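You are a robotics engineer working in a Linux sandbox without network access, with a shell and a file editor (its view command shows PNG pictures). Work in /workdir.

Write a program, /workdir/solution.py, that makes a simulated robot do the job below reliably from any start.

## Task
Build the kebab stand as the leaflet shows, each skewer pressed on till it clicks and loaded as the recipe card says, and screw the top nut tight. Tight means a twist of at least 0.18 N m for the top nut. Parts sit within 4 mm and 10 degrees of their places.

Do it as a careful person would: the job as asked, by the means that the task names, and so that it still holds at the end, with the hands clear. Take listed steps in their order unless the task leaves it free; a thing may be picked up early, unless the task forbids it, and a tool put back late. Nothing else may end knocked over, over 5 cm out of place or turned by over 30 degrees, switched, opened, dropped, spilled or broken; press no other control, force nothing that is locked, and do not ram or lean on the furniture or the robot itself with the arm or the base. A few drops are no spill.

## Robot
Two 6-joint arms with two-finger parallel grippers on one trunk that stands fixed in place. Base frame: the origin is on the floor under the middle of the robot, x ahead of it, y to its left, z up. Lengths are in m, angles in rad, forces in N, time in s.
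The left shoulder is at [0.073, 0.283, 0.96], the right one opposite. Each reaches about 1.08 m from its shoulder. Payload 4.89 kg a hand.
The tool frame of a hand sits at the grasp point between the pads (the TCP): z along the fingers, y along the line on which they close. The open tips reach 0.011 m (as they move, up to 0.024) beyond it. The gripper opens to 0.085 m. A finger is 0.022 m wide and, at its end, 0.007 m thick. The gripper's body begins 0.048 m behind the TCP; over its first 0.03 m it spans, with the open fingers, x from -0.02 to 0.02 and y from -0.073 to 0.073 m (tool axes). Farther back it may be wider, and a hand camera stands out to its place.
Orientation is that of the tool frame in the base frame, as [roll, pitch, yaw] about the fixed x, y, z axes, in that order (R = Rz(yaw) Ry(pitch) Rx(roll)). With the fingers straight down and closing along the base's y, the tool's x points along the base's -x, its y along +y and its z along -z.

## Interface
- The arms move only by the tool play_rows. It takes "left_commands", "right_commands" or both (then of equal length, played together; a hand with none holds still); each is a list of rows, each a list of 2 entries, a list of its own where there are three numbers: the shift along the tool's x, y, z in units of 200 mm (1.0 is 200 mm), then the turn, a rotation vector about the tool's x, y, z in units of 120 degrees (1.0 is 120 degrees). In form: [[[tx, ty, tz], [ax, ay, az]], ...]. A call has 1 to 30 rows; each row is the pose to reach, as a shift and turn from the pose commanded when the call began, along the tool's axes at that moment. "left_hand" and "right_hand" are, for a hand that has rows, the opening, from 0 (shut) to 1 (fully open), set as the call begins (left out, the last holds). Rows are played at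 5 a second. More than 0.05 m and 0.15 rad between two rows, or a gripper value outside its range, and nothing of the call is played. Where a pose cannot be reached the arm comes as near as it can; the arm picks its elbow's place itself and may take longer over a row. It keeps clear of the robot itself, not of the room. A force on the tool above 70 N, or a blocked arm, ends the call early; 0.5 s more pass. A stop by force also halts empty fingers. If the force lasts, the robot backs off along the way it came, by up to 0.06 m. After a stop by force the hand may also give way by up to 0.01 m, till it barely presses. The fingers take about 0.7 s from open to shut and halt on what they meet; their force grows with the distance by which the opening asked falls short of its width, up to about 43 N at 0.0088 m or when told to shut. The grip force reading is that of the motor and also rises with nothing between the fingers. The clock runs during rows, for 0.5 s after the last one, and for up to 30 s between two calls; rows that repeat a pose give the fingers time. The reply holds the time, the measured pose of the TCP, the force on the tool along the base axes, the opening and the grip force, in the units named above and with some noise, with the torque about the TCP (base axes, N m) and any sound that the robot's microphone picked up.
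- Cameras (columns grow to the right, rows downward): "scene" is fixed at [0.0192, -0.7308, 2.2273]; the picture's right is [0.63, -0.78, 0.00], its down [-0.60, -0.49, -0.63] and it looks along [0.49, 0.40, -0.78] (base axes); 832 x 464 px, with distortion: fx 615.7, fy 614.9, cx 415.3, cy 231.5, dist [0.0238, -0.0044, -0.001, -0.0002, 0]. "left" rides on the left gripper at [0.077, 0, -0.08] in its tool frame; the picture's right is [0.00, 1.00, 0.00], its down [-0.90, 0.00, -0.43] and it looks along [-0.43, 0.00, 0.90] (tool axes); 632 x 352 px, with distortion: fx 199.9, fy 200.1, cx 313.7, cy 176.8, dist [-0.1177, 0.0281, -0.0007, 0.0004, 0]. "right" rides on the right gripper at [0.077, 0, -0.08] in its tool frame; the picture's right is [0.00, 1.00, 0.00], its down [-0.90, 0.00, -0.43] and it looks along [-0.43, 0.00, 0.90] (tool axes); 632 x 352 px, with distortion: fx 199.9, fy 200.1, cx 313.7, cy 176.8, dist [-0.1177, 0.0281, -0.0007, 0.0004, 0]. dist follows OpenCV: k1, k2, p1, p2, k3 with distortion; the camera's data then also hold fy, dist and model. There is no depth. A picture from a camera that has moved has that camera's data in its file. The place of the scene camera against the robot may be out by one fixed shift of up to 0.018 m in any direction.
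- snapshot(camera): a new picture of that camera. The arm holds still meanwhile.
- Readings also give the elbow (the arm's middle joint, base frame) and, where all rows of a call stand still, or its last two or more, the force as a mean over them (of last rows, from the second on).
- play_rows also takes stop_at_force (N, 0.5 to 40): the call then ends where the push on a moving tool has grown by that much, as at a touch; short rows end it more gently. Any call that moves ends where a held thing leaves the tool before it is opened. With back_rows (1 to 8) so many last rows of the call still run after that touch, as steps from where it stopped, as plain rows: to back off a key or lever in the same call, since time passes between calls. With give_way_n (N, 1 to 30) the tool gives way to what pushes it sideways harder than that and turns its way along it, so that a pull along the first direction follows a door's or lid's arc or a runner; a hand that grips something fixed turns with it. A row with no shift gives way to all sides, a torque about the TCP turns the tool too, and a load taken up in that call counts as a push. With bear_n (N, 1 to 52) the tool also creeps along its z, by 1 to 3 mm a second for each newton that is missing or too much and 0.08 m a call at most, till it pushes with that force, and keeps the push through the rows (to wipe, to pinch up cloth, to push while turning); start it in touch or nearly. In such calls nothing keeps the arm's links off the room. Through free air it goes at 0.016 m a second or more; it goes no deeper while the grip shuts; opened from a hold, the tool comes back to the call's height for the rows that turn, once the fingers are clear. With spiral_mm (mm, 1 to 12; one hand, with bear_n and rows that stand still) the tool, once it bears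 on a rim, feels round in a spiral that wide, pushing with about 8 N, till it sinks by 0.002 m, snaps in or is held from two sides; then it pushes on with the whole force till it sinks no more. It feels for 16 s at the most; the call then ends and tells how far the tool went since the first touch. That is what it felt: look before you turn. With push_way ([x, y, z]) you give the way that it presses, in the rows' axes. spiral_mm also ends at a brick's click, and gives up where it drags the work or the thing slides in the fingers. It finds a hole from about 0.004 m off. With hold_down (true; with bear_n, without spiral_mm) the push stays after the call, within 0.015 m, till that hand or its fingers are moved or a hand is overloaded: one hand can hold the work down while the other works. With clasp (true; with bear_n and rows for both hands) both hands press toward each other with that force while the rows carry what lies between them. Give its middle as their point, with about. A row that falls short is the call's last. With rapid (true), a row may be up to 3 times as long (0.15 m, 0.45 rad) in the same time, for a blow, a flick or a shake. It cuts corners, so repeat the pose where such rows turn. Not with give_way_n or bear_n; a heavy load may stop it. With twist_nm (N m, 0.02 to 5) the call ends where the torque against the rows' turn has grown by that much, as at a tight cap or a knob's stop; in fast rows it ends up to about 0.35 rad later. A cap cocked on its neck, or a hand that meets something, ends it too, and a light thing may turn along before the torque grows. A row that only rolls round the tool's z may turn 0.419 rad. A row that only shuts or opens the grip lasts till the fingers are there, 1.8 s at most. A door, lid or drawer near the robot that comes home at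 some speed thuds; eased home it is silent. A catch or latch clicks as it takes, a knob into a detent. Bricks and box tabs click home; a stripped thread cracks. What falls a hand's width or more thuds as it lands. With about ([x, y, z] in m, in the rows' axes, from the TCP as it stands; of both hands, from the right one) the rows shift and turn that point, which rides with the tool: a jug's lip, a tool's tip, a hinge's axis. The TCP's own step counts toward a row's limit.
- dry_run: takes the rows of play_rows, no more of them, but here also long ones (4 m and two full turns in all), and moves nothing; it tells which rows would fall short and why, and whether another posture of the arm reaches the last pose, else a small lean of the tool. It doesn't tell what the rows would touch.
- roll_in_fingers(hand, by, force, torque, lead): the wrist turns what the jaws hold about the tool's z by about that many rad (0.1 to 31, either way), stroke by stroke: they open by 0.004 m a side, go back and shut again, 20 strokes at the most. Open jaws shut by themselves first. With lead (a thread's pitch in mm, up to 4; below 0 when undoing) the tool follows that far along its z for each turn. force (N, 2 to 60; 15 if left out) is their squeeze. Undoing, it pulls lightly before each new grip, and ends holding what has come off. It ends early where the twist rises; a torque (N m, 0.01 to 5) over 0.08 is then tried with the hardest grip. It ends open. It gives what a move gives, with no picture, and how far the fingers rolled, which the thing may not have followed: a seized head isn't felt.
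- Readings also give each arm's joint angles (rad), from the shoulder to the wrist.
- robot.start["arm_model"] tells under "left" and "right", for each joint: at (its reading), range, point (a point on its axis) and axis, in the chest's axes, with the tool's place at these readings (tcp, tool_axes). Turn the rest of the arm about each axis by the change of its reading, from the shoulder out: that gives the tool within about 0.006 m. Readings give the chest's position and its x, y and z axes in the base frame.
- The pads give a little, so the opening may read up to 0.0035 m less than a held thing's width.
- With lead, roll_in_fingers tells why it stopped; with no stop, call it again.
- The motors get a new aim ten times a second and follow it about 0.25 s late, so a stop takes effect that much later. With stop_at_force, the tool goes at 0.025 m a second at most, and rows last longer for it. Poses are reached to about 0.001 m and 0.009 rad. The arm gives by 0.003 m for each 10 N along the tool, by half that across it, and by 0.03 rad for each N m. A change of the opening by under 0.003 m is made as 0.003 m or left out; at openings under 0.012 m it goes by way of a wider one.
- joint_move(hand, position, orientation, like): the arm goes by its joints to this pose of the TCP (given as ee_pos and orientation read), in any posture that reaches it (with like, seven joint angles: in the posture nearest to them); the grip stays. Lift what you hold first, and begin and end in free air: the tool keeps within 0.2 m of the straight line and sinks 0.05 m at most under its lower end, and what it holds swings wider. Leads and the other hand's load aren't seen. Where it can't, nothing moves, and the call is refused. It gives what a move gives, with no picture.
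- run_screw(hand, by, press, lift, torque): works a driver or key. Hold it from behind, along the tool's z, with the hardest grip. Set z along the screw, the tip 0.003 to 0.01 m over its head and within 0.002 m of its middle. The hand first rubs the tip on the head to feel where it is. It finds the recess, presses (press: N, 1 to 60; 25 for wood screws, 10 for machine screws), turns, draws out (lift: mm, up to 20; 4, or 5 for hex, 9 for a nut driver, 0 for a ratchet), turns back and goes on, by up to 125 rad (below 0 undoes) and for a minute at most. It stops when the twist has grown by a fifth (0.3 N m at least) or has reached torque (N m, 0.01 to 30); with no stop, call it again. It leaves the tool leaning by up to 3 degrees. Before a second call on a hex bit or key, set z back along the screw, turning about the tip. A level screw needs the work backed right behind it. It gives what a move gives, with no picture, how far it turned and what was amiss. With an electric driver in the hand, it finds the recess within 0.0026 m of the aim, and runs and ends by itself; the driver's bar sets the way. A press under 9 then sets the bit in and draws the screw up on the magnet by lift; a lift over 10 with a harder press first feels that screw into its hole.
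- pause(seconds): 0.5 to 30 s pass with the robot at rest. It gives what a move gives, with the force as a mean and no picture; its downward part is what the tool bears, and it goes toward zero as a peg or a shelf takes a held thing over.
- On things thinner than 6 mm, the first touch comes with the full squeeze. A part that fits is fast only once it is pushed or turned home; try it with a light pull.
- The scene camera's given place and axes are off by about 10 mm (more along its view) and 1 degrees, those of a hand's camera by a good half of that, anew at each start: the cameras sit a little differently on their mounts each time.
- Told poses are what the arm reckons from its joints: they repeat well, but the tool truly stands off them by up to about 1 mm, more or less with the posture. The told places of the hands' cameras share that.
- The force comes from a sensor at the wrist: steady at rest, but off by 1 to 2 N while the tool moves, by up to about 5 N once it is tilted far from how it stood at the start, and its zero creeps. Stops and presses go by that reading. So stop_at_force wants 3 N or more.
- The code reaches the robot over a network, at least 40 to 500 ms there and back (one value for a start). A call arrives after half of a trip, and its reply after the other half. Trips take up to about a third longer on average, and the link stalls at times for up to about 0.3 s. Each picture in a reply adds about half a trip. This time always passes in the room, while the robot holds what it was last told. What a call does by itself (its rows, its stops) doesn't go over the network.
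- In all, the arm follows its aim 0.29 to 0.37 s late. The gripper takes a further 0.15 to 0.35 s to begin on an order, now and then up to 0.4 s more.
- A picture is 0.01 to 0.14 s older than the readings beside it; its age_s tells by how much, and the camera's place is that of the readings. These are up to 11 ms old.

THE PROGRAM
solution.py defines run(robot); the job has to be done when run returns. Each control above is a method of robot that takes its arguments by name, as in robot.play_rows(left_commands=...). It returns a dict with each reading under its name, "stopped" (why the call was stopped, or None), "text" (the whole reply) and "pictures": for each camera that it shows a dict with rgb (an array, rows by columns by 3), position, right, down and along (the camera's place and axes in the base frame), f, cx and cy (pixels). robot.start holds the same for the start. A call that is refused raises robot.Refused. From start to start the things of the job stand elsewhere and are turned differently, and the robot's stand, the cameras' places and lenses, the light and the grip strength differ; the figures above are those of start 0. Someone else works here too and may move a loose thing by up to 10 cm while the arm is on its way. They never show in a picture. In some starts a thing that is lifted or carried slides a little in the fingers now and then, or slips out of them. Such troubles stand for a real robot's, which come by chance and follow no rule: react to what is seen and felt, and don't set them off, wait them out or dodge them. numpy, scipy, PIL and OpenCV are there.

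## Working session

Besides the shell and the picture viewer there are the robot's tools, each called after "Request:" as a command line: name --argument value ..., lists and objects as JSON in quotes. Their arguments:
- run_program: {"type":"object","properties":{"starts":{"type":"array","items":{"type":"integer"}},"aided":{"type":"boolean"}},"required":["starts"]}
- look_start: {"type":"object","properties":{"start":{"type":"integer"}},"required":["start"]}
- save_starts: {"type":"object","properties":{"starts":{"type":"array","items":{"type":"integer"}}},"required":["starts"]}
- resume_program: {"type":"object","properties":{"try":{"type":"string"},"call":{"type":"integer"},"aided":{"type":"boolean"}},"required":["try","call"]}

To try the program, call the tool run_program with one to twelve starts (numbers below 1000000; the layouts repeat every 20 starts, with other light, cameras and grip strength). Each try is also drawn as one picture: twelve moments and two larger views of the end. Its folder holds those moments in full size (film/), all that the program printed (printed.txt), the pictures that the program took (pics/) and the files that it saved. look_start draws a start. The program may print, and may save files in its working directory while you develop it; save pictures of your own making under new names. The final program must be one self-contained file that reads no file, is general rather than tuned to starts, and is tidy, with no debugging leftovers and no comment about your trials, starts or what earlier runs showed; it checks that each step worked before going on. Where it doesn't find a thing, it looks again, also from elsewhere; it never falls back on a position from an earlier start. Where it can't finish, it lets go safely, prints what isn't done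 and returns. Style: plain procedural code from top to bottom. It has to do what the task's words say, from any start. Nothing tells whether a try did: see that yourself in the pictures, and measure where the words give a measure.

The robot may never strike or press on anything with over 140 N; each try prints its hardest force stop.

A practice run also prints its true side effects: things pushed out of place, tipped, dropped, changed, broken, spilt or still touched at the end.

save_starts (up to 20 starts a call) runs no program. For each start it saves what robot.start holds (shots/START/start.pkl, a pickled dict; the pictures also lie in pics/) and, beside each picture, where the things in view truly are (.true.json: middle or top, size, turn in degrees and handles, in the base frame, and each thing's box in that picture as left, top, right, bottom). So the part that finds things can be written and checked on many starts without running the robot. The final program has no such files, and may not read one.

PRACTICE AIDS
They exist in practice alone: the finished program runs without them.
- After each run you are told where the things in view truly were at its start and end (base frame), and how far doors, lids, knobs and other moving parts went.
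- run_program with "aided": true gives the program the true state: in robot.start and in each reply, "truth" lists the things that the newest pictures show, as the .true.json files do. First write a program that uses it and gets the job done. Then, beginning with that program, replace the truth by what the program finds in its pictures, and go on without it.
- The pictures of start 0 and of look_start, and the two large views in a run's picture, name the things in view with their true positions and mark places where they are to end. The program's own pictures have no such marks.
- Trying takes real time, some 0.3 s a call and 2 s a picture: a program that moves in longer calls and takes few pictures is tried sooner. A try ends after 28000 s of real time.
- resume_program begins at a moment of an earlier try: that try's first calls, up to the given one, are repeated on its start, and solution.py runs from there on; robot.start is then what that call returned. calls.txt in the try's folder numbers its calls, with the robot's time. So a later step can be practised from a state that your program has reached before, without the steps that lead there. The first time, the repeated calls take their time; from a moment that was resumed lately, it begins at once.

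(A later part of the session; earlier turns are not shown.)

View /tmp/z.png

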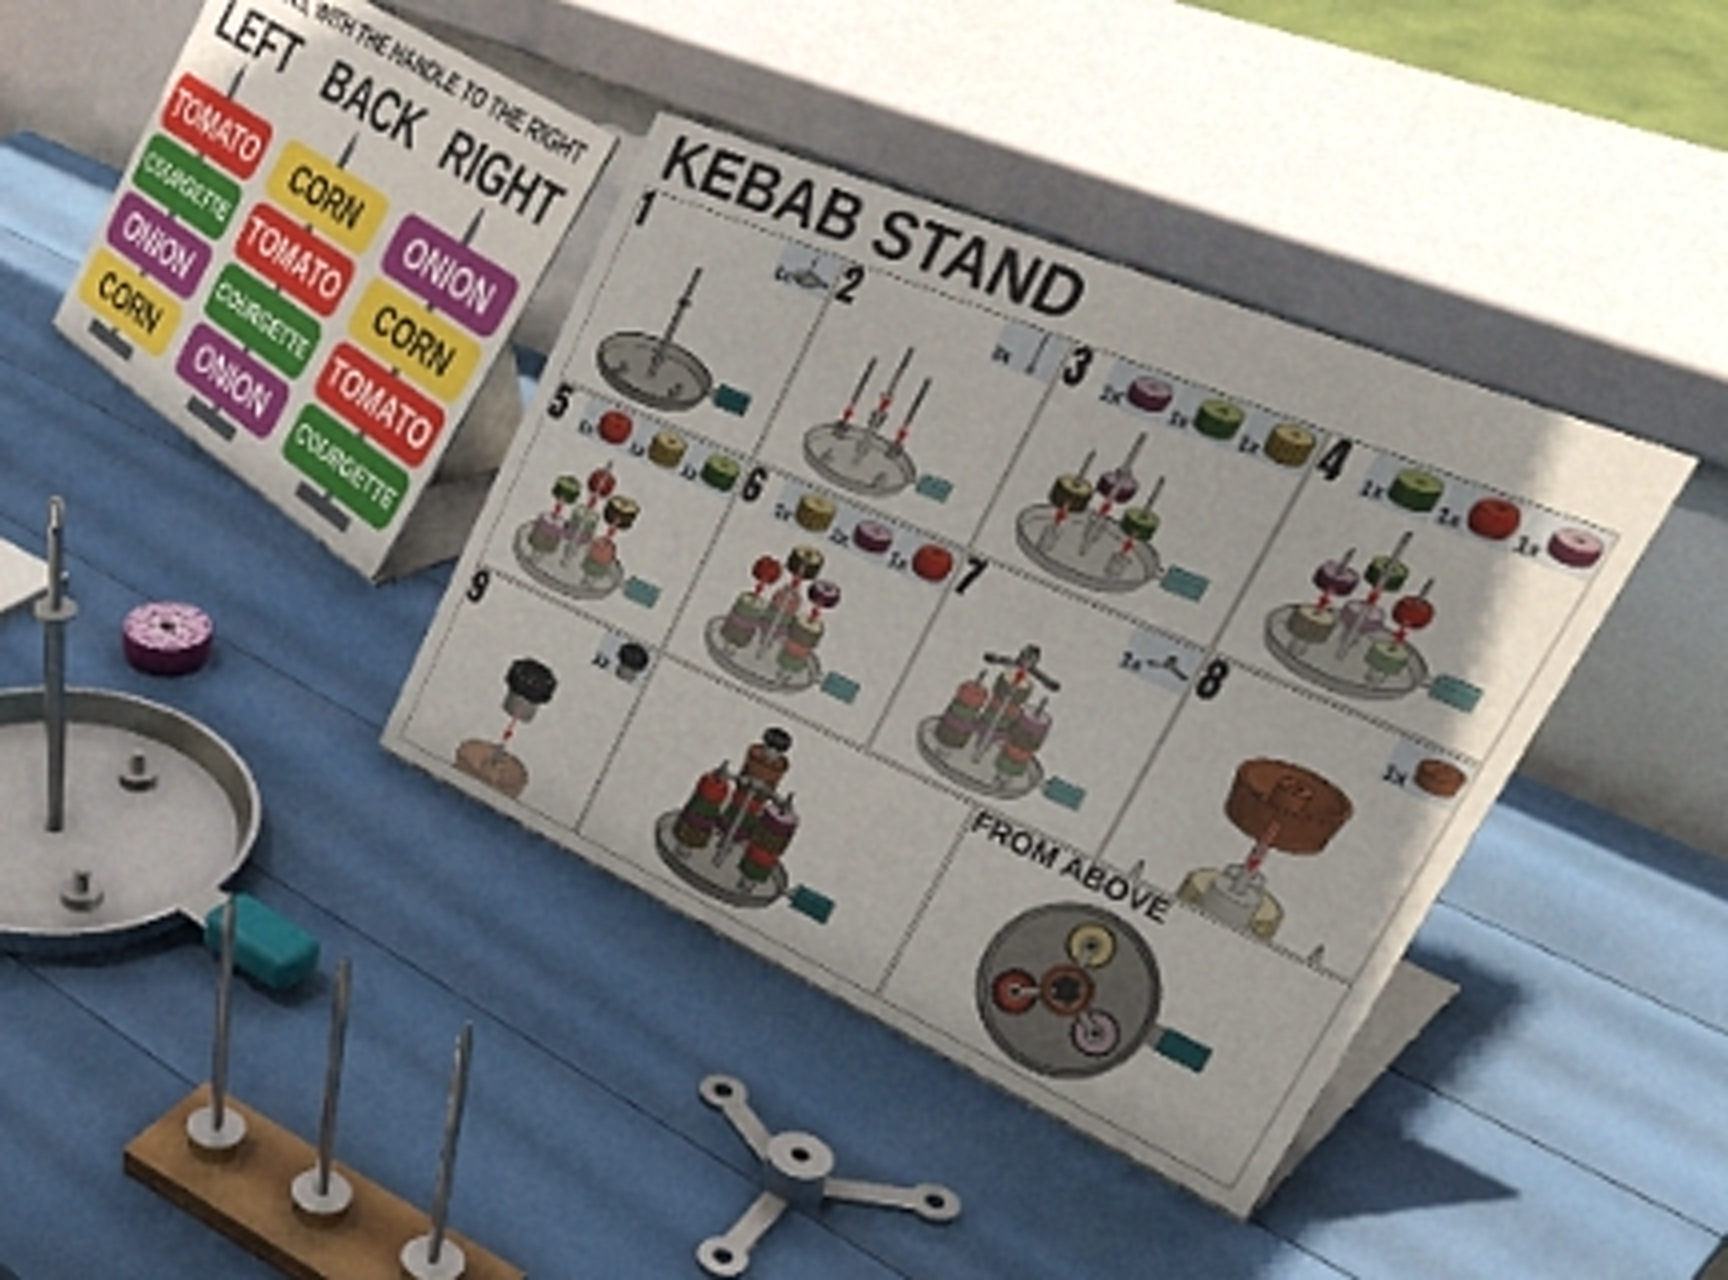

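View /tmp/z2.png

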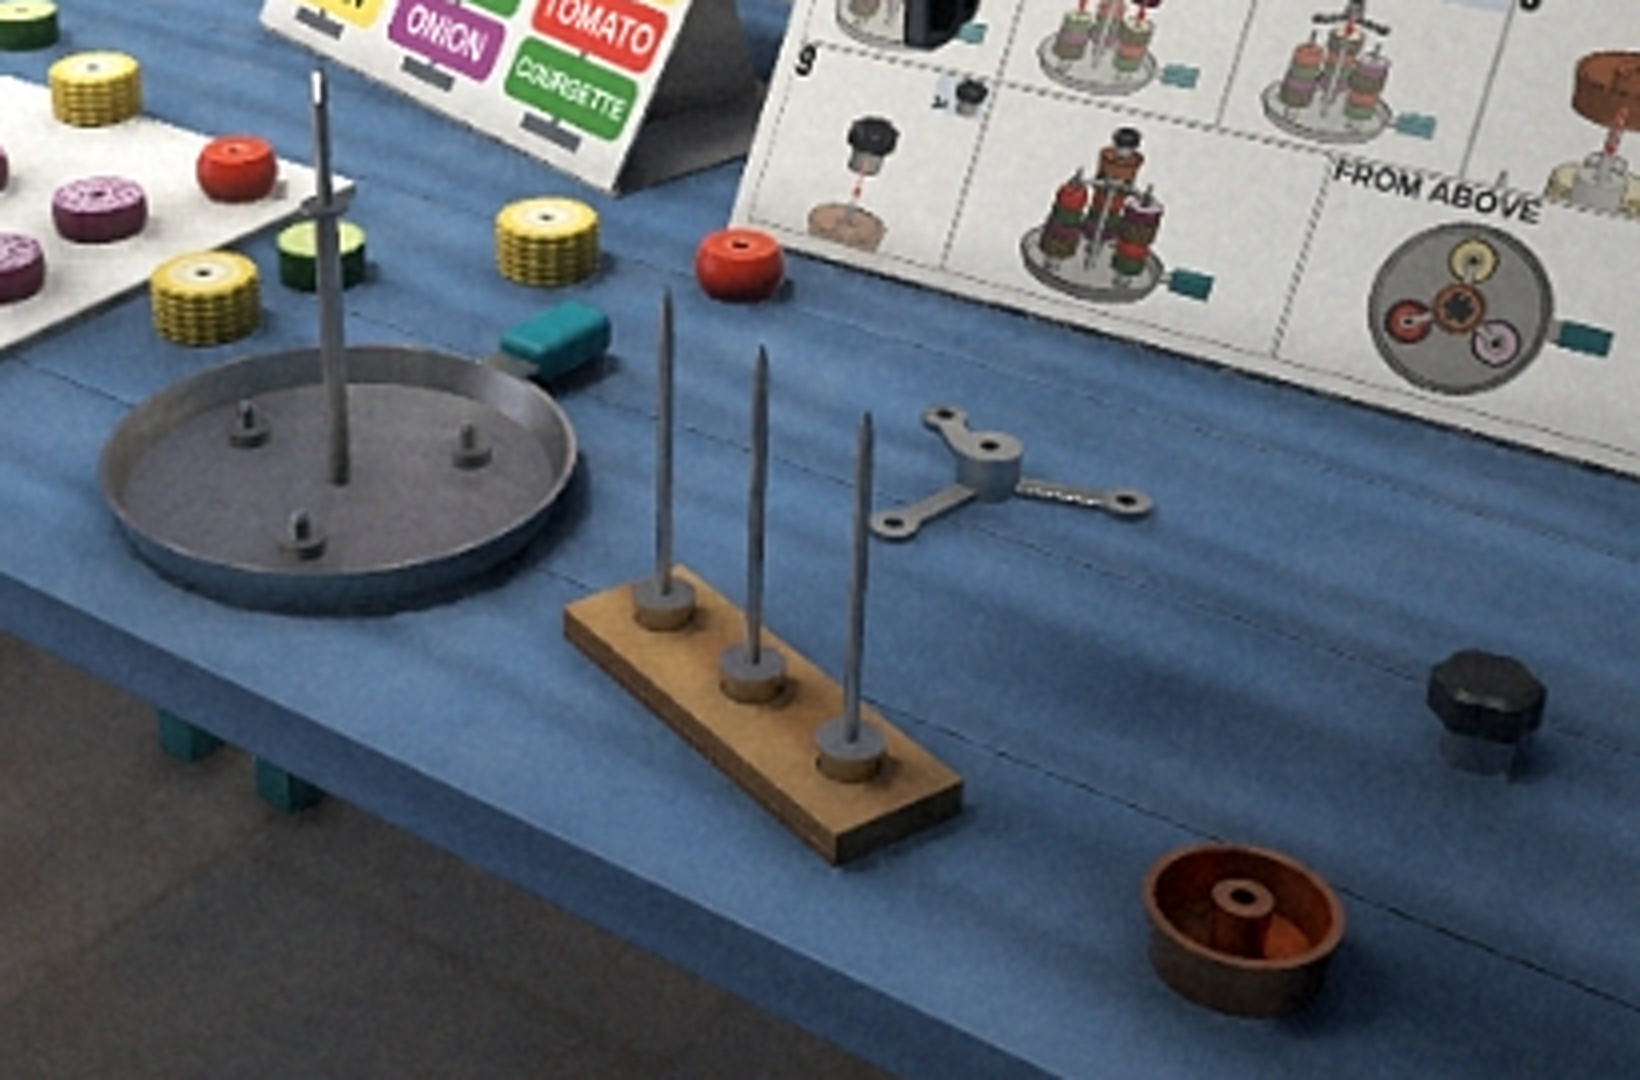

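```bash
mkdir -p /workdir/dev; cd /workdir/dev; cat > base.py <<'E'
import numpy as np, cv2, pickle, time
from scipy.spatial.transform import Rotation as Rot

def pose(p, R):
    T = np.eye(4); T[:3,:3] = R; T[:3,3] = p
    return T
def tool_pose(r, hand):
    return pose(r[hand+'_ee_pos'], Rot.from_euler('xyz', r[hand+'_orientation']).as_matrix())
DOWN = np.diag([-1.,1.,-1.])
def ori(yaw=0., tilt=0.):
    """yaw about base z; tilt>0: fingers point away from the camera side (camera low), <0 camera high"""
    return Rot.from_euler('z', yaw).as_matrix() @ Rot.from_euler('y', -tilt).as_matrix() @ DOWN
class S: pass
st = S()
def init(robot):
    st.robot = robot; st.r = robot.start
    st.cmd = {h: tool_pose(robot.start, h) for h in ('left','right')}
def rows_to(T0, Ts):
    out=[]
    for T in Ts:
        D = np.linalg.inv(T0) @ T
        out.append([(D[:3,3]/0.2).tolist(), (Rot.from_matrix(D[:3,:3]).as_rotvec()/np.radians(120)).tolist()])
    return out
def line(T0, T1, step=0.04, astep=0.12):
    rv = Rot.from_matrix(T0[:3,:3].T @ T1[:3,:3]).as_rotvec()
    n = int(max(1, np.ceil(np.linalg.norm(T1[:3,3]-T0[:3,3])/step), np.ceil(np.linalg.norm(rv)/astep)))
    return [pose(T0[:3,3]+(T1[:3,3]-T0[:3,3])*k/n, T0[:3,:3] @ Rot.from_rotvec(rv*k/n).as_matrix()) for k in range(1,n+1)]
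def play(hand, Ts, grip=None, **kw):
    for i in range(0,len(Ts),20):
        part = Ts[i:i+20]
        a = {hand+'_commands': rows_to(st.cmd[hand], part)}
        if grip is not None: a[hand+'_hand'] = float(grip)
        t=time.time()
        r = st.robot.play_rows(**a, **kw)
        st.r = r; st.dt=time.time()-t
        if r['stopped'] or kw:
            st.cmd[hand] = tool_pose(r, hand)
            if r['stopped']: break
        else: st.cmd[hand] = part[-1]
    return r
def goto(hand, p, R, grip=None, step=0.04, hold=1, **kw):
    T = pose(p,R)
    r = play(hand, line(st.cmd[hand], T, step)+[T]*hold, grip, **kw)
    M = tool_pose(r,hand)
    print('goto',hand,np.round(p,4),'err mm',np.round((M[:3,3]-p)*1000,1),'rot mrad',np.round(Rot.from_matrix(M[:3,:3]@R.T).as_rotvec()*1000,1),'F',r[hand+'_wrist_force'],'w',r[hand+'_gripper_width'],r[hand+'_gripper_force'],'stop',r['stopped'],'t',r['clock'],'real %.1f'%st.dt,list(r.get('pictures',{})))
    return r
LOG=[]
def snap(cam, tag=''):
    t=time.time()
    r = st.robot.snapshot(camera=cam)
    st.r=r
    LOG.append(dict(tag=tag, cam=cam, r={k:v for k,v in r.items() if k!='pictures'}, pic=dict(r['pictures'][cam])))
    print('snap',len(LOG)-1,cam,tag,'real %.1f'%(time.time()-t))
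    return r
def dump():
    pickle.dump(LOG, open('log.pkl','wb'))
E
cat > e1.py <<'E'
def run(robot):
    init(robot)
    tr = {t['name']:t for t in robot.start['truth']} if isinstance(robot.start['truth'],list) else robot.start['truth']
    print(robot.start['truth'])
    s = tr['kebab stand']; a=np.radians(s['yaw'])
    c = np.array(s['centre'][:2]) - 0.0295*np.array([np.cos(a),np.sin(a)])
    print(c)
    r=goto('left',[0.5,0.45,1.05],ori())
    print(r['text']); print({k:v for k,v in r.items() if k not in('text','pictures','truth')})
    goto('right',[c[0],c[1],1.0],ori()); r=snap('right','a'); print(r['text'], r.keys())
    for yaw in (0.8,1.6,2.4,1.2,0,-0.8,-1.6,-2.4,-1.2):
        goto('right',[c[0],c[1],0.95],ori(yaw)); snap('right','yaw%.1f'%yaw)
    goto('right',[c[0]-0.05,c[1],0.95],ori(0)); snap('right','b')
    goto('right',[c[0]-0.10,c[1],0.95],ori(0)); 
    goto('right',[c[0]-0.08,c[1],0.85],ori(0,0.5),grip=0.0); snap('right','c'); snap('scene')
    goto('right',[c[0]-0.08,c[1],0.97],ori(0,0.),grip=1.0)
    for n in ('upright skewer','three-armed holder','butter cup'):
        p=tr[n]['centre']
        goto('right',[p[0],p[1],0.97],ori(0)); snap('right',n)
        goto('right',[p[0],p[1],p[2]+(0.09 if 'sk' in n else 0.04)],ori(0)); snap('right',n)
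        goto('right',[p[0],p[1],0.97],ori(0))
    snap('scene')
    dump()
E
cat base.py e1.py > ../solution.py
```

```text
(no output)
```

Request:
run_program --starts '[10]' --aided true

```text
start 10: the program ran to its end; ended at 70 s after 44 calls; force stops 0; side effects: none; picture: runs/003_start10/film.png
truly, at the start (base frame, m): kebab stand middle [0.79, -0.05, 0.826], turned -90.0 degrees; corn wheel middle [0.669, 0.131, 0.761], turned 28.0 degrees; onion round middle [0.929, 0.049, 0.748], turned 144.0 degrees; courgette round middle [0.969, 0.274, 0.749], turned -19.0 degrees; tomato chunk middle [0.883, 0.496, 0.751], turned 77.0 degrees; courgette round middle [0.868, 0.345, 0.757], turned -114.0 degrees; tomato chunk middle [0.82, 0.183, 0.759], turned 13.0 degrees; corn wheel middle [0.634, 0.029, 0.753], turned 21.0 degrees; onion round middle [0.742, 0.28, 0.756], turned 89.0 degrees; onion round middle [0.693, 0.398, 0.753], turned 10.0 degrees; courgette round middle [0.801, 0.111, 0.755], turned 19.0 degrees; tomato chunk middle [0.804, 0.433, 0.751], turned -27.0 degrees; corn wheel middle [0.664, 0.253, 0.761], turned -164.0 degrees; three-armed holder middle [0.852, -0.359, 0.749], turned -25.0 degrees; butter cup middle [0.779, -0.531, 0.751], turned -178.0 degrees; upright skewer middle [0.692, -0.215, 0.811], turned -85.0 degrees
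truly, at the end (base frame, m): kebab stand middle [0.79, -0.05, 0.826], turned -90.0 degrees; corn wheel middle [0.669, 0.131, 0.761], turned 28.0 degrees; onion round middle [0.929, 0.049, 0.748], turned 144.0 degrees; courgette round middle [0.969, 0.274, 0.749], turned -19.0 degrees; tomato chunk middle [0.883, 0.496, 0.751], turned 77.0 degrees; courgette round middle [0.868, 0.345, 0.757], turned -114.0 degrees; tomato chunk middle [0.82, 0.183, 0.759], turned 13.0 degrees; corn wheel middle [0.634, 0.029, 0.753], turned 21.0 degrees; onion round middle [0.742, 0.28, 0.756], turned 89.0 degrees; onion round middle [0.693, 0.398, 0.753], turned 10.0 degrees; courgette round middle [0.801, 0.111, 0.755], turned 19.0 degrees; tomato chunk middle [0.804, 0.433, 0.751], turned -27.0 degrees; corn wheel middle [0.664, 0.253, 0.761], turned -164.0 degrees; three-armed holder middle [0.852, -0.359, 0.749], turned -25.0 degrees; butter cup middle [0.779, -0.531, 0.751], turned -178.0 degrees; upright skewer middle [0.692, -0.215, 0.811], turned -85.0 degrees
] F [0.1, -0.3, -0.3] w 0.0852 0.1 stop None t 31.4 real 1.8 []
snap 8 right yaw-2.4 real 1.3
goto right [ 0.79   -0.0205  0.95  ] err mm [ 0.1 -0.3  0.6] rot mrad [ 1.3  2.2 -2.6] F [-0.1, -0.1, -0.4] w 0.0852 0.0 stop None t 35.2 real 2.1 []
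snap 9 right yaw-1.2 real 0.8
goto right [ 0.74   -0.0205  0.95  ] err mm [-0.1 -0.4  0.3] rot mrad [ 1.6 -0.  -1.6] F [0.5, 0.2, -0.2] w 0.0852 0.0 stop None t 38.9 real 2.2 []
snap 10 right b real 1.0
goto right [ 0.69   -0.0205  0.95  ] err mm [-0.6 -0.1  0.5] rot mrad [ 1.6 -1.  -1.6] F [0.8, 0.3, 0.2] w 0.0852 0.1 stop None t 41.1 real 1.2 []
goto right [ 0.71   -0.0205  0.85  ] err mm [-0.2  0.3  0.5] rot mrad [ 3.2  1.  -1.9] F [-0.6, -0.3, -0.4] w 0.0 27.7 stop None t 43.3 real 1.5 []
snap 11 right c real 0.8
snap 12 scene  real 1.2
goto right [ 0.71   -0.0205  0.97  ] err mm [-0.3  0.2 -0.2] rot mrad [ 0.6 -0.  -3.6] F [-0.2, 0.2, 0.0] w 0.0852 0.0 stop None t 46.6 real 1.7 []
goto right [ 0.692 -0.215  0.97 ] err mm [-0.3 -0.5  0. ] rot mrad [ 0.6 -0.  -3.6] F [0.3, 0.2, -0.4] w 0.0852 0.0 stop None t 48.9 real 1.5 []
snap 13 right upright skewer real 0.8
goto right [ 0.692 -0.215  0.901] err mm [-0.3 -0.1 -0.5] rot mrad [ 0.6 -0.  -3.6] F [0.0, -0.1, 0.0] w 0.0852 0.1 stop None t 51.0 real 1.5 []
snap 14 right upright skewer real 0.8
goto right [ 0.692 -0.215  0.97 ] err mm [-0.3 -0.4  0. ] rot mrad [ 0.6 -0.  -3.6] F [0.2, -0.1, -0.4] w 0.0852 0.0 stop None t 53.2 real 1.3 []
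goto right [ 0.852 -0.359  0.97 ] err mm [-0.3 -0.8  0. ] rot mrad [ 2.6 -0.  -3.6] F [0.2, -0.2, -0.2] w 0.0852 0.0 stop None t 55.5 real 1.5 []
snap 15 right three-armed holder real 1.2
goto right [ 0.852 -0.359  0.789] err mm [-0.5 -0.4 -0.2] rot mrad [ 0.6 -0.  -3.6] F [0.0, -0.4, 0.0] w 0.0852 0.0 stop None t 58.3 real 1.5 []
snap 16 right three-armed holder real 0.9
goto right [ 0.852 -0.359  0.97 ] err mm [-0.2 -0.5  0.8] rot mrad [ 0.6 -2.  -3.6] F [0.2, -0.3, -0.2] w 0.0852 0.2 stop None t 61.1 real 1.6 []
goto right [ 0.779 -0.531  0.97 ] err mm [-0.6  0.5  0.5] rot mrad [ 0.6 -2.  -3.6] F [-0.3, -0.2, 0.1] w 0.0852 0.1 stop None t 63.4 real 2.1 []
snap 17 right butter cup real 0.8
goto right [ 0.779 -0.531  0.791] err mm [-0.4 -0.4 -0.1] rot mrad [ 0.6 -0.  -3.6] F [0.7, -0.3, -0.4] w 0.0852 0.1 stop None t 66.1 real 1.6 []
snap 18 right butter cup real 1.2
goto right [ 0.779 -0.531  0.97 ] err mm [-0.8 -0.2  0.1] rot mrad [ 0.6 -0.  -3.6] F [0.1, 0.4, 0.2] w 0.0852 0.1 stop None t 68.9 real 1.6 []
snap 19 scene  real 1.1
```

```bash
cd /workdir/runs/003_start10; ls . pics | head -70; cut -c1-900 printed.txt | sed -n 2,75p | grep -v '^goto\|^snap' | head -70; head -8 calls.txt | cut -c1-300
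```

```text
.:
calls.txt
film
film.png
log.pkl
pics
printed.txt
solution.py

pics:
000_left.json
000_left.png
000_right.json
000_right.png
000_scene.json
000_scene.png
003_right.json
003_right.png
006_right.json
006_right.png
009_right.json
009_right.png
011_right.json
011_right.png
014_right.json
014_right.png
016_right.json
016_right.png
019_right.json
019_right.png
021_right.json
021_right.png
024_right.json
024_right.png
026_right.json
026_right.png
029_right.json
029_right.png
032_right.json
032_right.png
033_scene.json
033_scene.png
036_right.json
036_right.png
039_right.json
039_right.png
043_right.json
043_right.png
045_right.json
045_right.png
049_right.json
049_right.png
052_right.json
052_right.png
054_scene.json
054_scene.png
[ 0.79   -0.0205]
clock: 2.2
left_ee_pos: [0.4989, 0.4497, 1.0497]
left_orientation: [-3.14, 0.001, 3.141]
left_wrist_force: [0.3, -0.3, 0.5]
left_ft_torque: [0.04, 0.04, -0.02]
left_gripper_width: 0.0852
left_gripper_force: 0.0
left_joint angles: [-0.377, -0.148, 0.0, 1.948, 1.799, 1.569, -0.377]
left_elbow: [0.004, 0.39, 1.38]
right_ee_pos: [0.5359, -0.1644, 1.0752]
right_orientation: [3.142, 0.0, 3.142]
right_wrist_force: [0.2, 0.1, -0.7]
right_ft_torque: [-0.02, 0.03, 0.0]
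right_gripper_width: 0.0852
right_gripper_force: 0.0
right_joint angles: [0.243, 0.087, 0.0, 1.653, 1.74, 1.571, 0.243]
right_elbow: [0.0939, -0.4041, 1.3831]
left joints allow a turn about the tool's z of: [2.618, -3.316]
chest position: [0.0001, -0.0001, 0.9601]
chest axes: [[1.0, 0.0001, 0.0], [-0.0001, 1.0, 0.0], [0.0, 0.0, 1.0]]
{'stopped': None, 'clock': 2.2, 'left_ee_pos': [0.4989, 0.4497, 1.0497], 'left_orientation': [-3.14, 0.001, 3.141], 'left_wrist_force': [0.3, -0.3, 0.5], 'left_ft_torque': [0.04, 0.04, -0.02], 'left_gripper_width': 0.0852, 'left_gripper_force': 0.0, 'left_joint angles': [-0.377, -0.148, 0.0, 1.948, 1.799, 1.569, -0.377], 'left_elbow': [0.004, 0.39, 1.38], 'right_ee_pos': [0.5359, -0.1644, 1.0752], 'right_orientation': [3.142, 0.0, 3.142], 'right_wrist_force': [0.2, 0.1, -0.7], 'right_ft_torque': [-0.02, 0.03, 0.0], 'right_gripper_width': 0.0852, 'right_gripper_force': 0.0, 'right_joint angles': [0.243, 0.087, 0.0, 1.653, 1.74, 1.571, 0.243], 'right_elbow': [0.0939, -0.4041, 1.3831], "left joints allow a turn about the tool's z of": [2.618, -3.316], 'chest position': [0.0001, -0.0001, 0.9601], 'chest axes': [[1.0, 0.0001, 0.0], [-0.0001, 1.0, 0.0], [0.0, 0.0, 1.0]]}
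taken dict_keys(['stopped', 'text', 'taken', 'truth', 'pictures'])
1 2.2 s play_rows
2 5.0 s play_rows
3 5.4 s snapshot
4 8.1 s play_rows
5 8.5 s snapshot
6 11.3 s play_rows
7 11.6 s snapshot
8 14.4 s play_rows
```

```bash
cd /workdir/runs/003_start10; grep '^goto' printed.txt | head -12 | cut -c1-200; cat > /workdir/dev/mont.py <<'E'
import sys,pickle,cv2,numpy as np
def mont(ims,cols=2,scale=1.0,out='/tmp/z.png',labels=None):
    ims=[cv2.resize(i,None,fx=scale,fy=scale,interpolation=cv2.INTER_CUBIC if scale>1 else cv2.INTER_AREA) if scale!=1 else i.copy() for i in ims]
    h=max(i.shape[0] for i in ims); w=max(i.shape[1] for i in ims)
    rows=(len(ims)+cols-1)//cols
    M=np.zeros((rows*h,cols*w,3),np.uint8)
    for k,i in enumerate(ims):
        i=np.ascontiguousarray(i)
        if labels: cv2.putText(i,str(labels[k]),(4,16),0,0.5,(255,255,0),1)
        M[k//cols*h:k//cols*h+i.shape[0],k%cols*w:k%cols*w+i.shape[1]]=i
    cv2.imwrite(out,M[...,::-1])
if __name__=='__main__':
    L=pickle.load(open(sys.argv[1]+'/log.pkl','rb'))
    idx=[int(a) for a in sys.argv[2].split(',')]
    mont([L[i]['pic']['rgb'] for i in idx],int(sys.argv[4]) if len(sys.argv)>4 else 2,float(sys.argv[3]) if len(sys.argv)>3 else 1.3,labels=[f"{i} {L[i]['tag']}" for i in idx])
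E
python /workdir/dev/mont.py . 0,5,2,11,14,16 1.3
```

```text
goto left [0.5  0.45 1.05] err mm [-1.1 -0.3 -0.3] rot mrad [-1.6 -1.  -0.6] F [0.3, -0.3, 0.5] w 0.0852 0.0 stop None t 2.2 real 1.5 []
goto right [ 0.79   -0.0205  1.    ] err mm [-0.2 -1.  -0.6] rot mrad [-1.6  2.   0.4] F [0.3, 0.1, -0.1] w 0.0852 0.2 stop None t 5.0 real 1.8 []
goto right [ 0.79   -0.0205  0.95  ] err mm [-0.2 -0.3 -0.3] rot mrad [-1.8  3.9  2.6] F [0.1, 0.0, 0.0] w 0.0852 0.1 stop None t 8.1 real 2.2 []
goto right [ 0.79   -0.0205  0.95  ] err mm [-0.1 -0.3 -0.1] rot mrad [-2.   1.5 -1.4] F [0.3, -0.2, 0.2] w 0.0852 0.0 stop None t 11.3 real 1.8 []
goto right [ 0.79   -0.0205  0.95  ] err mm [ 0.  -0.4  0.1] rot mrad [-4.   1.  -0.4] F [0.0, 0.4, 0.3] w 0.0852 0.1 stop None t 14.4 real 1.9 []
goto right [ 0.79   -0.0205  0.95  ] err mm [ 0.3 -0.6  0.4] rot mrad [-1.3  2.2 -0.4] F [0.0, -0.2, -0.1] w 0.0852 0.0 stop None t 18.2 real 2.3 []
goto right [ 0.79   -0.0205  0.95  ] err mm [ 0.2 -0.3 -0.3] rot mrad [0.6 2.  0.4] F [0.0, 0.0, 0.3] w 0.0852 0.0 stop None t 21.9 real 2.2 []
goto right [ 0.79   -0.0205  0.95  ] err mm [ 0.  -0.3  0.2] rot mrad [1.  1.8 2.4] F [0.0, 0.4, -0.3] w 0.0852 0.0 stop None t 25.0 real 1.8 []
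goto right [ 0.79   -0.0205  0.95  ] err mm [ 0.  -0.3  0.2] rot mrad [2.  1.5 3.4] F [-0.2, 0.4, -0.4] w 0.0852 0.0 stop None t 28.2 real 1.9 []
goto right [ 0.79   -0.0205  0.95  ] err mm [-0.1 -0.4  0.2] rot mrad [1.2 1.1 0.4] F [0.1, -0.3, -0.3] w 0.0852 0.1 stop None t 31.4 real 1.8 []
goto right [ 0.79   -0.0205  0.95  ] err mm [ 0.1 -0.3  0.6] rot mrad [ 1.3  2.2 -2.6] F [-0.1, -0.1, -0.4] w 0.0852 0.0 stop None t 35.2 real 2.1 []
goto right [ 0.74   -0.0205  0.95  ] err mm [-0.1 -0.4  0.3] rot mrad [ 1.6 -0.  -1.6] F [0.5, 0.2, -0.2] w 0.0852 0.0 stop None t 38.9 real 2.2 []
```

View /tmp/z.png

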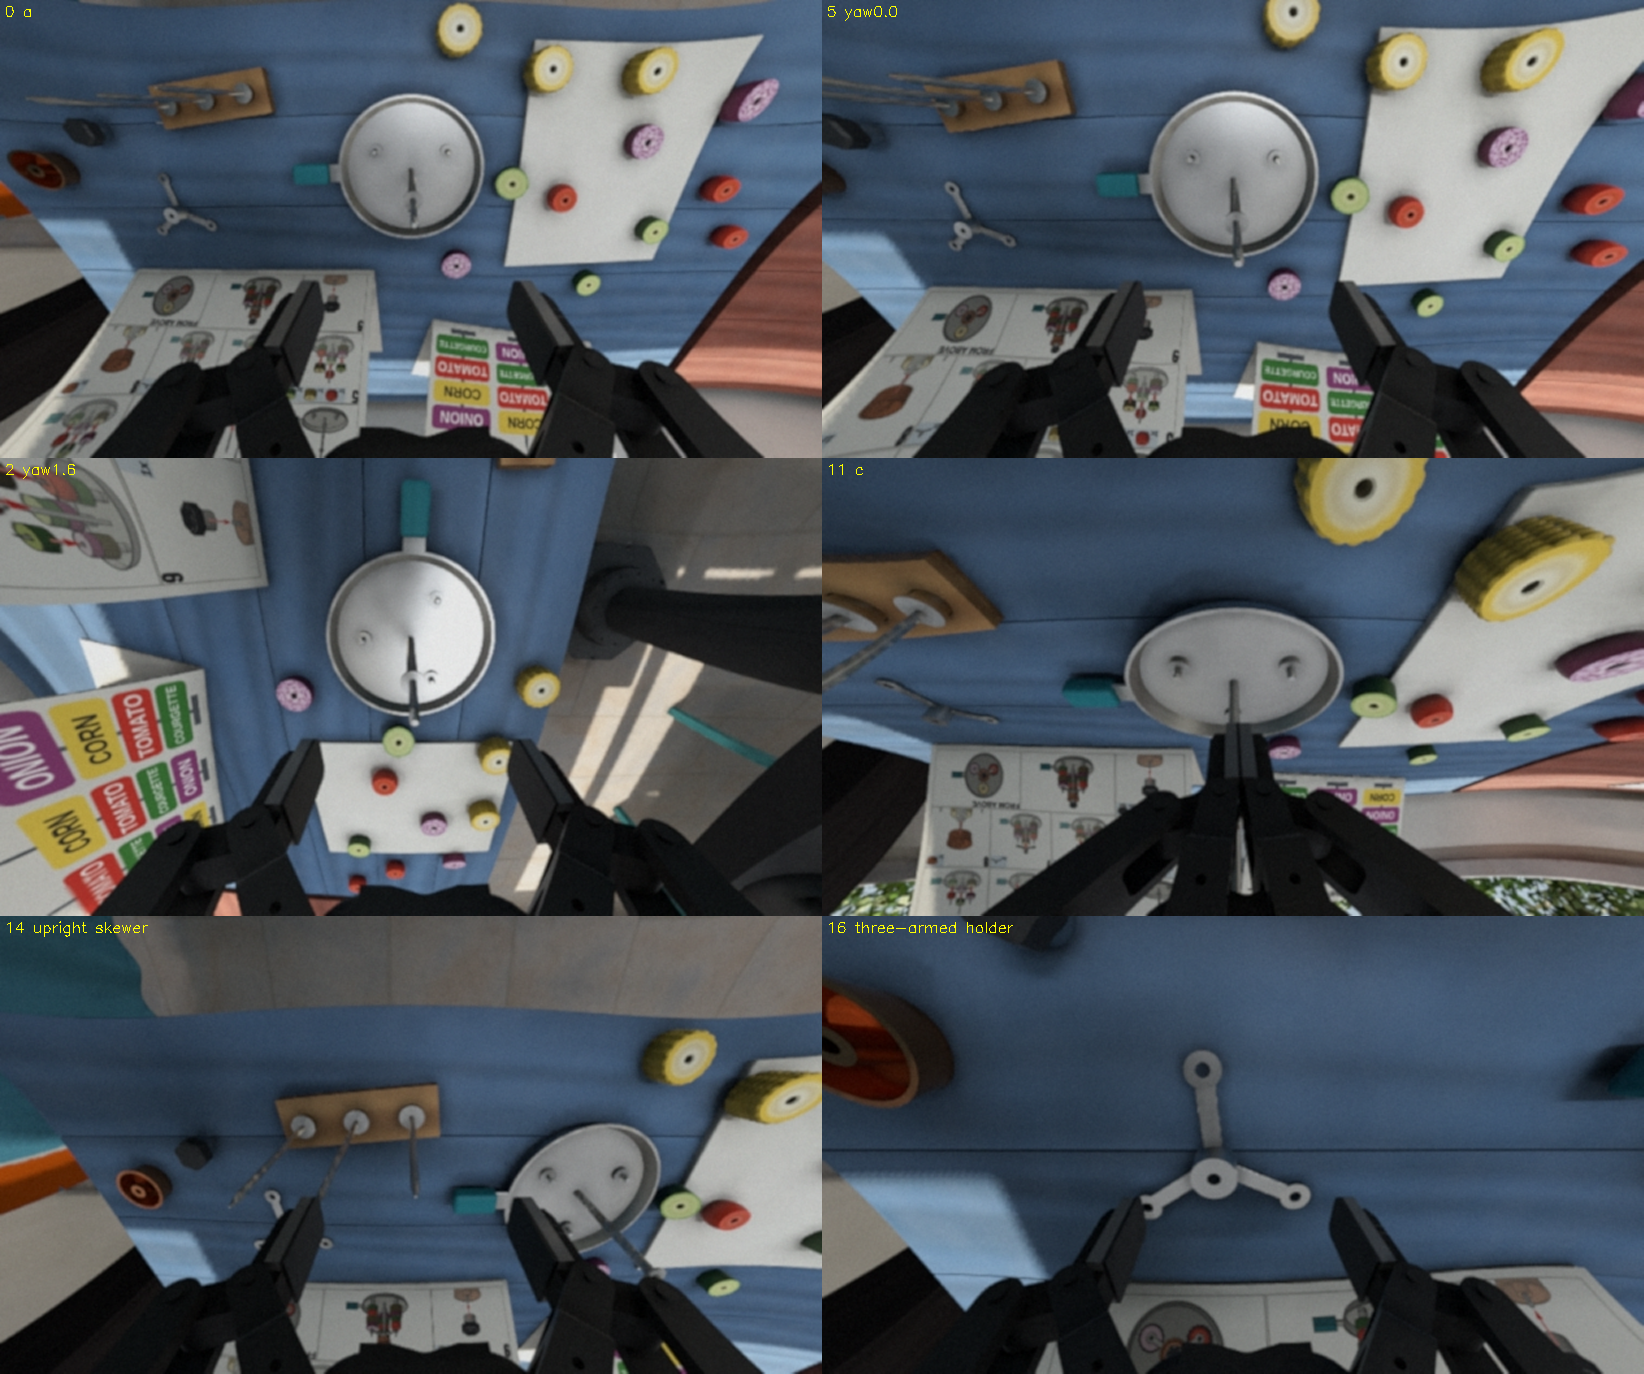

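```bash
cd /workdir/dev; cat > cam.py <<'E'
import numpy as np, cv2, pickle, json
from scipy.spatial.transform import Rotation as Rot
from scipy.optimize import least_squares
from scipy import ndimage as ndi
from mont import mont
def campose(pic, corr=np.zeros(6)):
    R=np.column_stack([pic['right'],pic['down'],pic['along']]); R=Rot.from_matrix(R).as_matrix()
    return np.array(pic['position'])+R@corr[:3], R@Rot.from_rotvec(corr[3:]).as_matrix()
def proj(pic,P,corr=np.zeros(6)):
    c,R=campose(pic,corr); q=(np.asarray(P,float)-c)@R
    x=q[...,0]/q[...,2]; y=q[...,1]/q[...,2]; r2=x*x+y*y
    k1,k2,p1,p2,k3=pic['dist']; d=1+r2*(k1+r2*(k2+r2*k3))
    return np.stack([pic['f']*(x*d+2*p1*x*y+p2*(r2+2*x*x))+pic['cx'], pic['fy']*(y*d+p1*(r2+2*y*y)+2*p2*x*y)+pic['cy']],-1)
def ray(pic,uv,corr=np.zeros(6)):
    c,R=campose(pic,corr)
    K=np.array([[pic['f'],0,pic['cx']],[0,pic['fy'],pic['cy']],[0,0,1]])
    n=cv2.undistortPointsIter(np.array(uv,float).reshape(-1,1,2),K,np.array(pic['dist'],float),None,None,(3,50,1e-9)).reshape(-1,2)
    d=np.c_[n,np.ones(len(n))]@R.T
    return c,d/np.linalg.norm(d,axis=1)[:,None]
def ortho(pic,c,half,res,corr=np.zeros(6),u=(0,-1,0),v=(-1,0,0)):
    n=int(round(half/res)); g=np.arange(-n,n+1)*res
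    P=np.asarray(c)+g[None,:,None]*np.array(u)+g[:,None,None]*np.array(v)
    uv=proj(pic,P,corr).astype(np.float32)
    return cv2.remap(pic['rgb'],uv[...,0],uv[...,1],cv2.INTER_CUBIC)
E
cat > c1.py <<'E'
from cam import *
L=pickle.load(open('../runs/003_start10/log.pkl','rb'))
T={}
for l in L:
    for t in l['r']['truth']: T[tuple(t['centre'])]=t
print(L[0]['pic'].keys())
foods=[t for t in T.values() if t['name'].split()[0] in('corn','onion','tomato','courgette') and t['tilt']<2]
corr=np.zeros(6)
V=[l['pic'] for l in L if l['cam']=='right']
for it in range(3):
    obs=[]
    for vi,p in enumerate(V):
        g=p['rgb'].astype(np.float32).max(2)
        for fi,t in enumerate(foods):
            P=np.array([*t['centre'][:2],t['foot_top_z'][1]])
            c,R=campose(p,corr)
            d=(P-c); 
            if d@R[:,2]<0.05 or -d[2]/np.linalg.norm(d)<0.6: continue
            uv=proj(p,P,corr)
            if not(8<uv[0]<624 and 8<uv[1]<215): continue
            o=ortho(p,P,0.014,0.0005,corr).astype(np.float32).max(2)
            s=ndi.gaussian_filter(o,5)-ndi.gaussian_filter(o,9)
            w=20 if it==0 else 6
            sub=s[28-w:29+w,28-w:29+w]
            i,j=np.unravel_index(sub.argmin(),sub.shape); i+=28-w; j+=28-w
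            if s[i,j]>-6: continue
            di=0.5*(s[i-1,j]-s[i+1,j])/(s[i-1,j]+s[i+1,j]-2*s[i,j]); dj=0.5*(s[i,j-1]-s[i,j+1])/(s[i,j-1]+s[i,j+1]-2*s[i,j])
            Q=P+np.array([-(i+di-28),-(j+dj-28),0])*0.0005
            obs.append((vi,fi,proj(p,Q,corr)))
    P0=np.array([[*t['centre'][:2],t['foot_top_z'][1]] for t in foods])
    def res(x): return np.concatenate([proj(V[vi],P0[fi],x)-uv for vi,fi,uv in obs])
    s=least_squares(res,corr,loss='soft_l1',f_scale=0.3,x_scale=[1e-3]*3+[1e-2]*3); corr=s.x
    print(len(obs),corr.round(4),np.median(abs(s.fun)),np.sqrt(np.mean(s.fun**2)))
def res(x): 
    P=P0+x[6:].reshape(-1,3)
    return np.concatenate([proj(V[vi],P[fi],x[:6])-uv for vi,fi,uv in obs]+[x[6:]*10])
s=least_squares(res,np.r_[corr,np.zeros(P0.size)],loss='soft_l1',f_scale=0.3,x_scale=1e-3)
print(s.x[:6].round(4),np.median(abs(s.fun)),np.sqrt(np.mean(s.fun**2)));print((s.x[6:].reshape(-1,3)*1000).round(1),[t['name'] for t in foods])
for vi in range(len(V)):
    r=np.array([s.fun[2*k:2*k+2] for k,o in enumerate(obs) if o[0]==vi])
    if len(r): print(vi,len(r),r.mean(0).round(2),r.std(0).round(2))
np.save('/tmp/corr.npy',corr)
# tool pose from the camera data vs readings
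ims=[ortho(L[i]['pic'],[0.79,-0.0205,0.75],0.1,0.0004,corr) for i in (5,2,3,11)]
mont(ims,2,1.5)
E
python c1.py
```

```text
dict_keys(['position', 'right', 'down', 'along', 'f', 'cx', 'cy', 'fy', 'dist', 'model', 'age_s', 'rgb'])
45 [-0.0055 -0.0006 -0.0001 -0.0071  0.0042 -0.0015] 0.1934156599820085 0.321986843307458
44 [-0.0055 -0.0006 -0.0001 -0.0072  0.0043 -0.0015] 0.1977945009904829 0.27460273617733294
44 [-0.0055 -0.0006 -0.0001 -0.0072  0.0043 -0.0015] 0.19870177996791938 0.27419307153704003
[-0.0056 -0.0012  0.0005 -0.0083  0.0046 -0.0019] 0.04583209117470943 0.11131697332157789
[[ 0.  -0.4 -0.1]
 [-0.2 -0.7 -0.4]
 [ 0.1 -0.4 -0.3]
 [-0.  -0.  -0. ]
 [-0.7 -0.2 -0.6]
 [-0.3  0.  -1.4]
 [-0.1 -0.2 -0.4]
 [-1.  -0.9  0.6]
 [ 0.   0.  -0. ]
 [ 0.3 -0.9  0.1]] ['corn wheel', 'onion round', 'courgette round', 'tomato chunk', 'courgette round', 'tomato chunk', 'corn wheel', 'onion round', 'tomato chunk', 'corn wheel']
0 7 [0.09 0.07] [0.09 0.07]
1 3 [ 0.07 -0.05] [0.04 0.05]
2 2 [0.03 0.02] [0.05 0.08]
3 2 [-0.04 -0.11] [0.07 0.17]
4 3 [0.03 0.13] [0.15 0.08]
5 5 [-0.01 -0.02] [0.08 0.15]
6 4 [-0.05 -0.03] [0.07 0.06]
7 3 [-0.13  0.03] [0.21 0.06]
8 4 [ 0.16 -0.09] [0.15 0.09]
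9 2 [-0.2   0.01] [0.01 0.05]
10 5 [ 0.01 -0.01] [0.06 0.09]
11 1 [-0.18 -0.04] [0. 0.]
12 2 [-0.14  0.08] [0.04 0.04]
13 1 [ 0.31 -0.14] [0. 0.]
```

View /tmp/z.png

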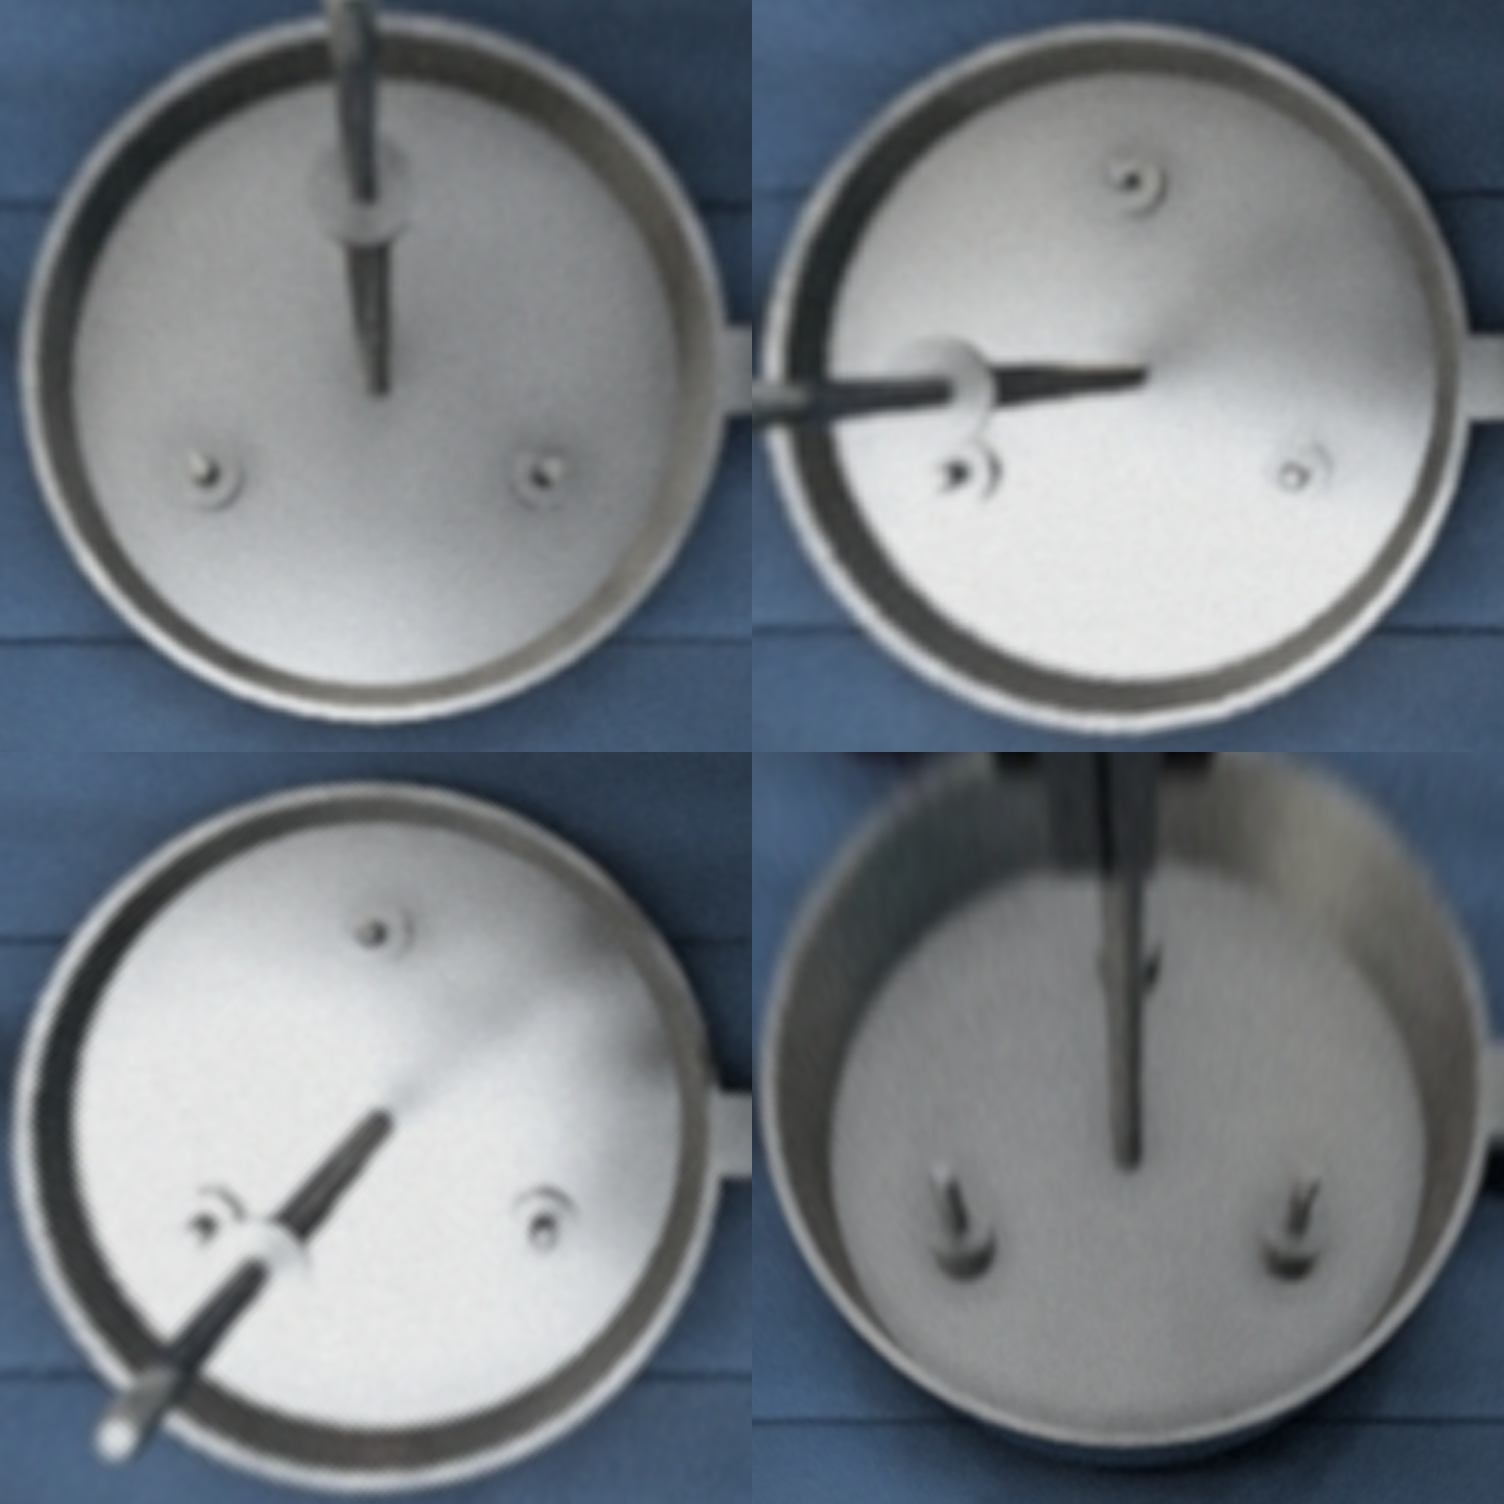

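```bash
cd /workdir/dev; cat > c2.py <<'E'
from cam import *
L=pickle.load(open('../runs/003_start10/log.pkl','rb'))
corr=np.array([-0.0056,-0.0012,0.0005,-0.0083,0.0046,-0.0019])
def grid(im,c,half,res,step=0.01):
    im=im.copy(); n=im.shape[0]//2
    for k in range(-int(half/step),int(half/step)+1):
        p=int(n+k*step/res); im[p,::4]=(255,255,0) if k else (255,0,0); im[::4,p]=(255,255,0) if k else (255,0,0)
    return im
ims=[grid(ortho(L[i]['pic'],c,0.1,0.0003,corr),c,0.1,0.0003,0.02) for i,c in ((17,[0.75,-0.45,0.768]),(14,[0.692,-0.275,0.759]))]
mont(ims,2,1.2)
E
python c2.py
```

```text
(no output)
```

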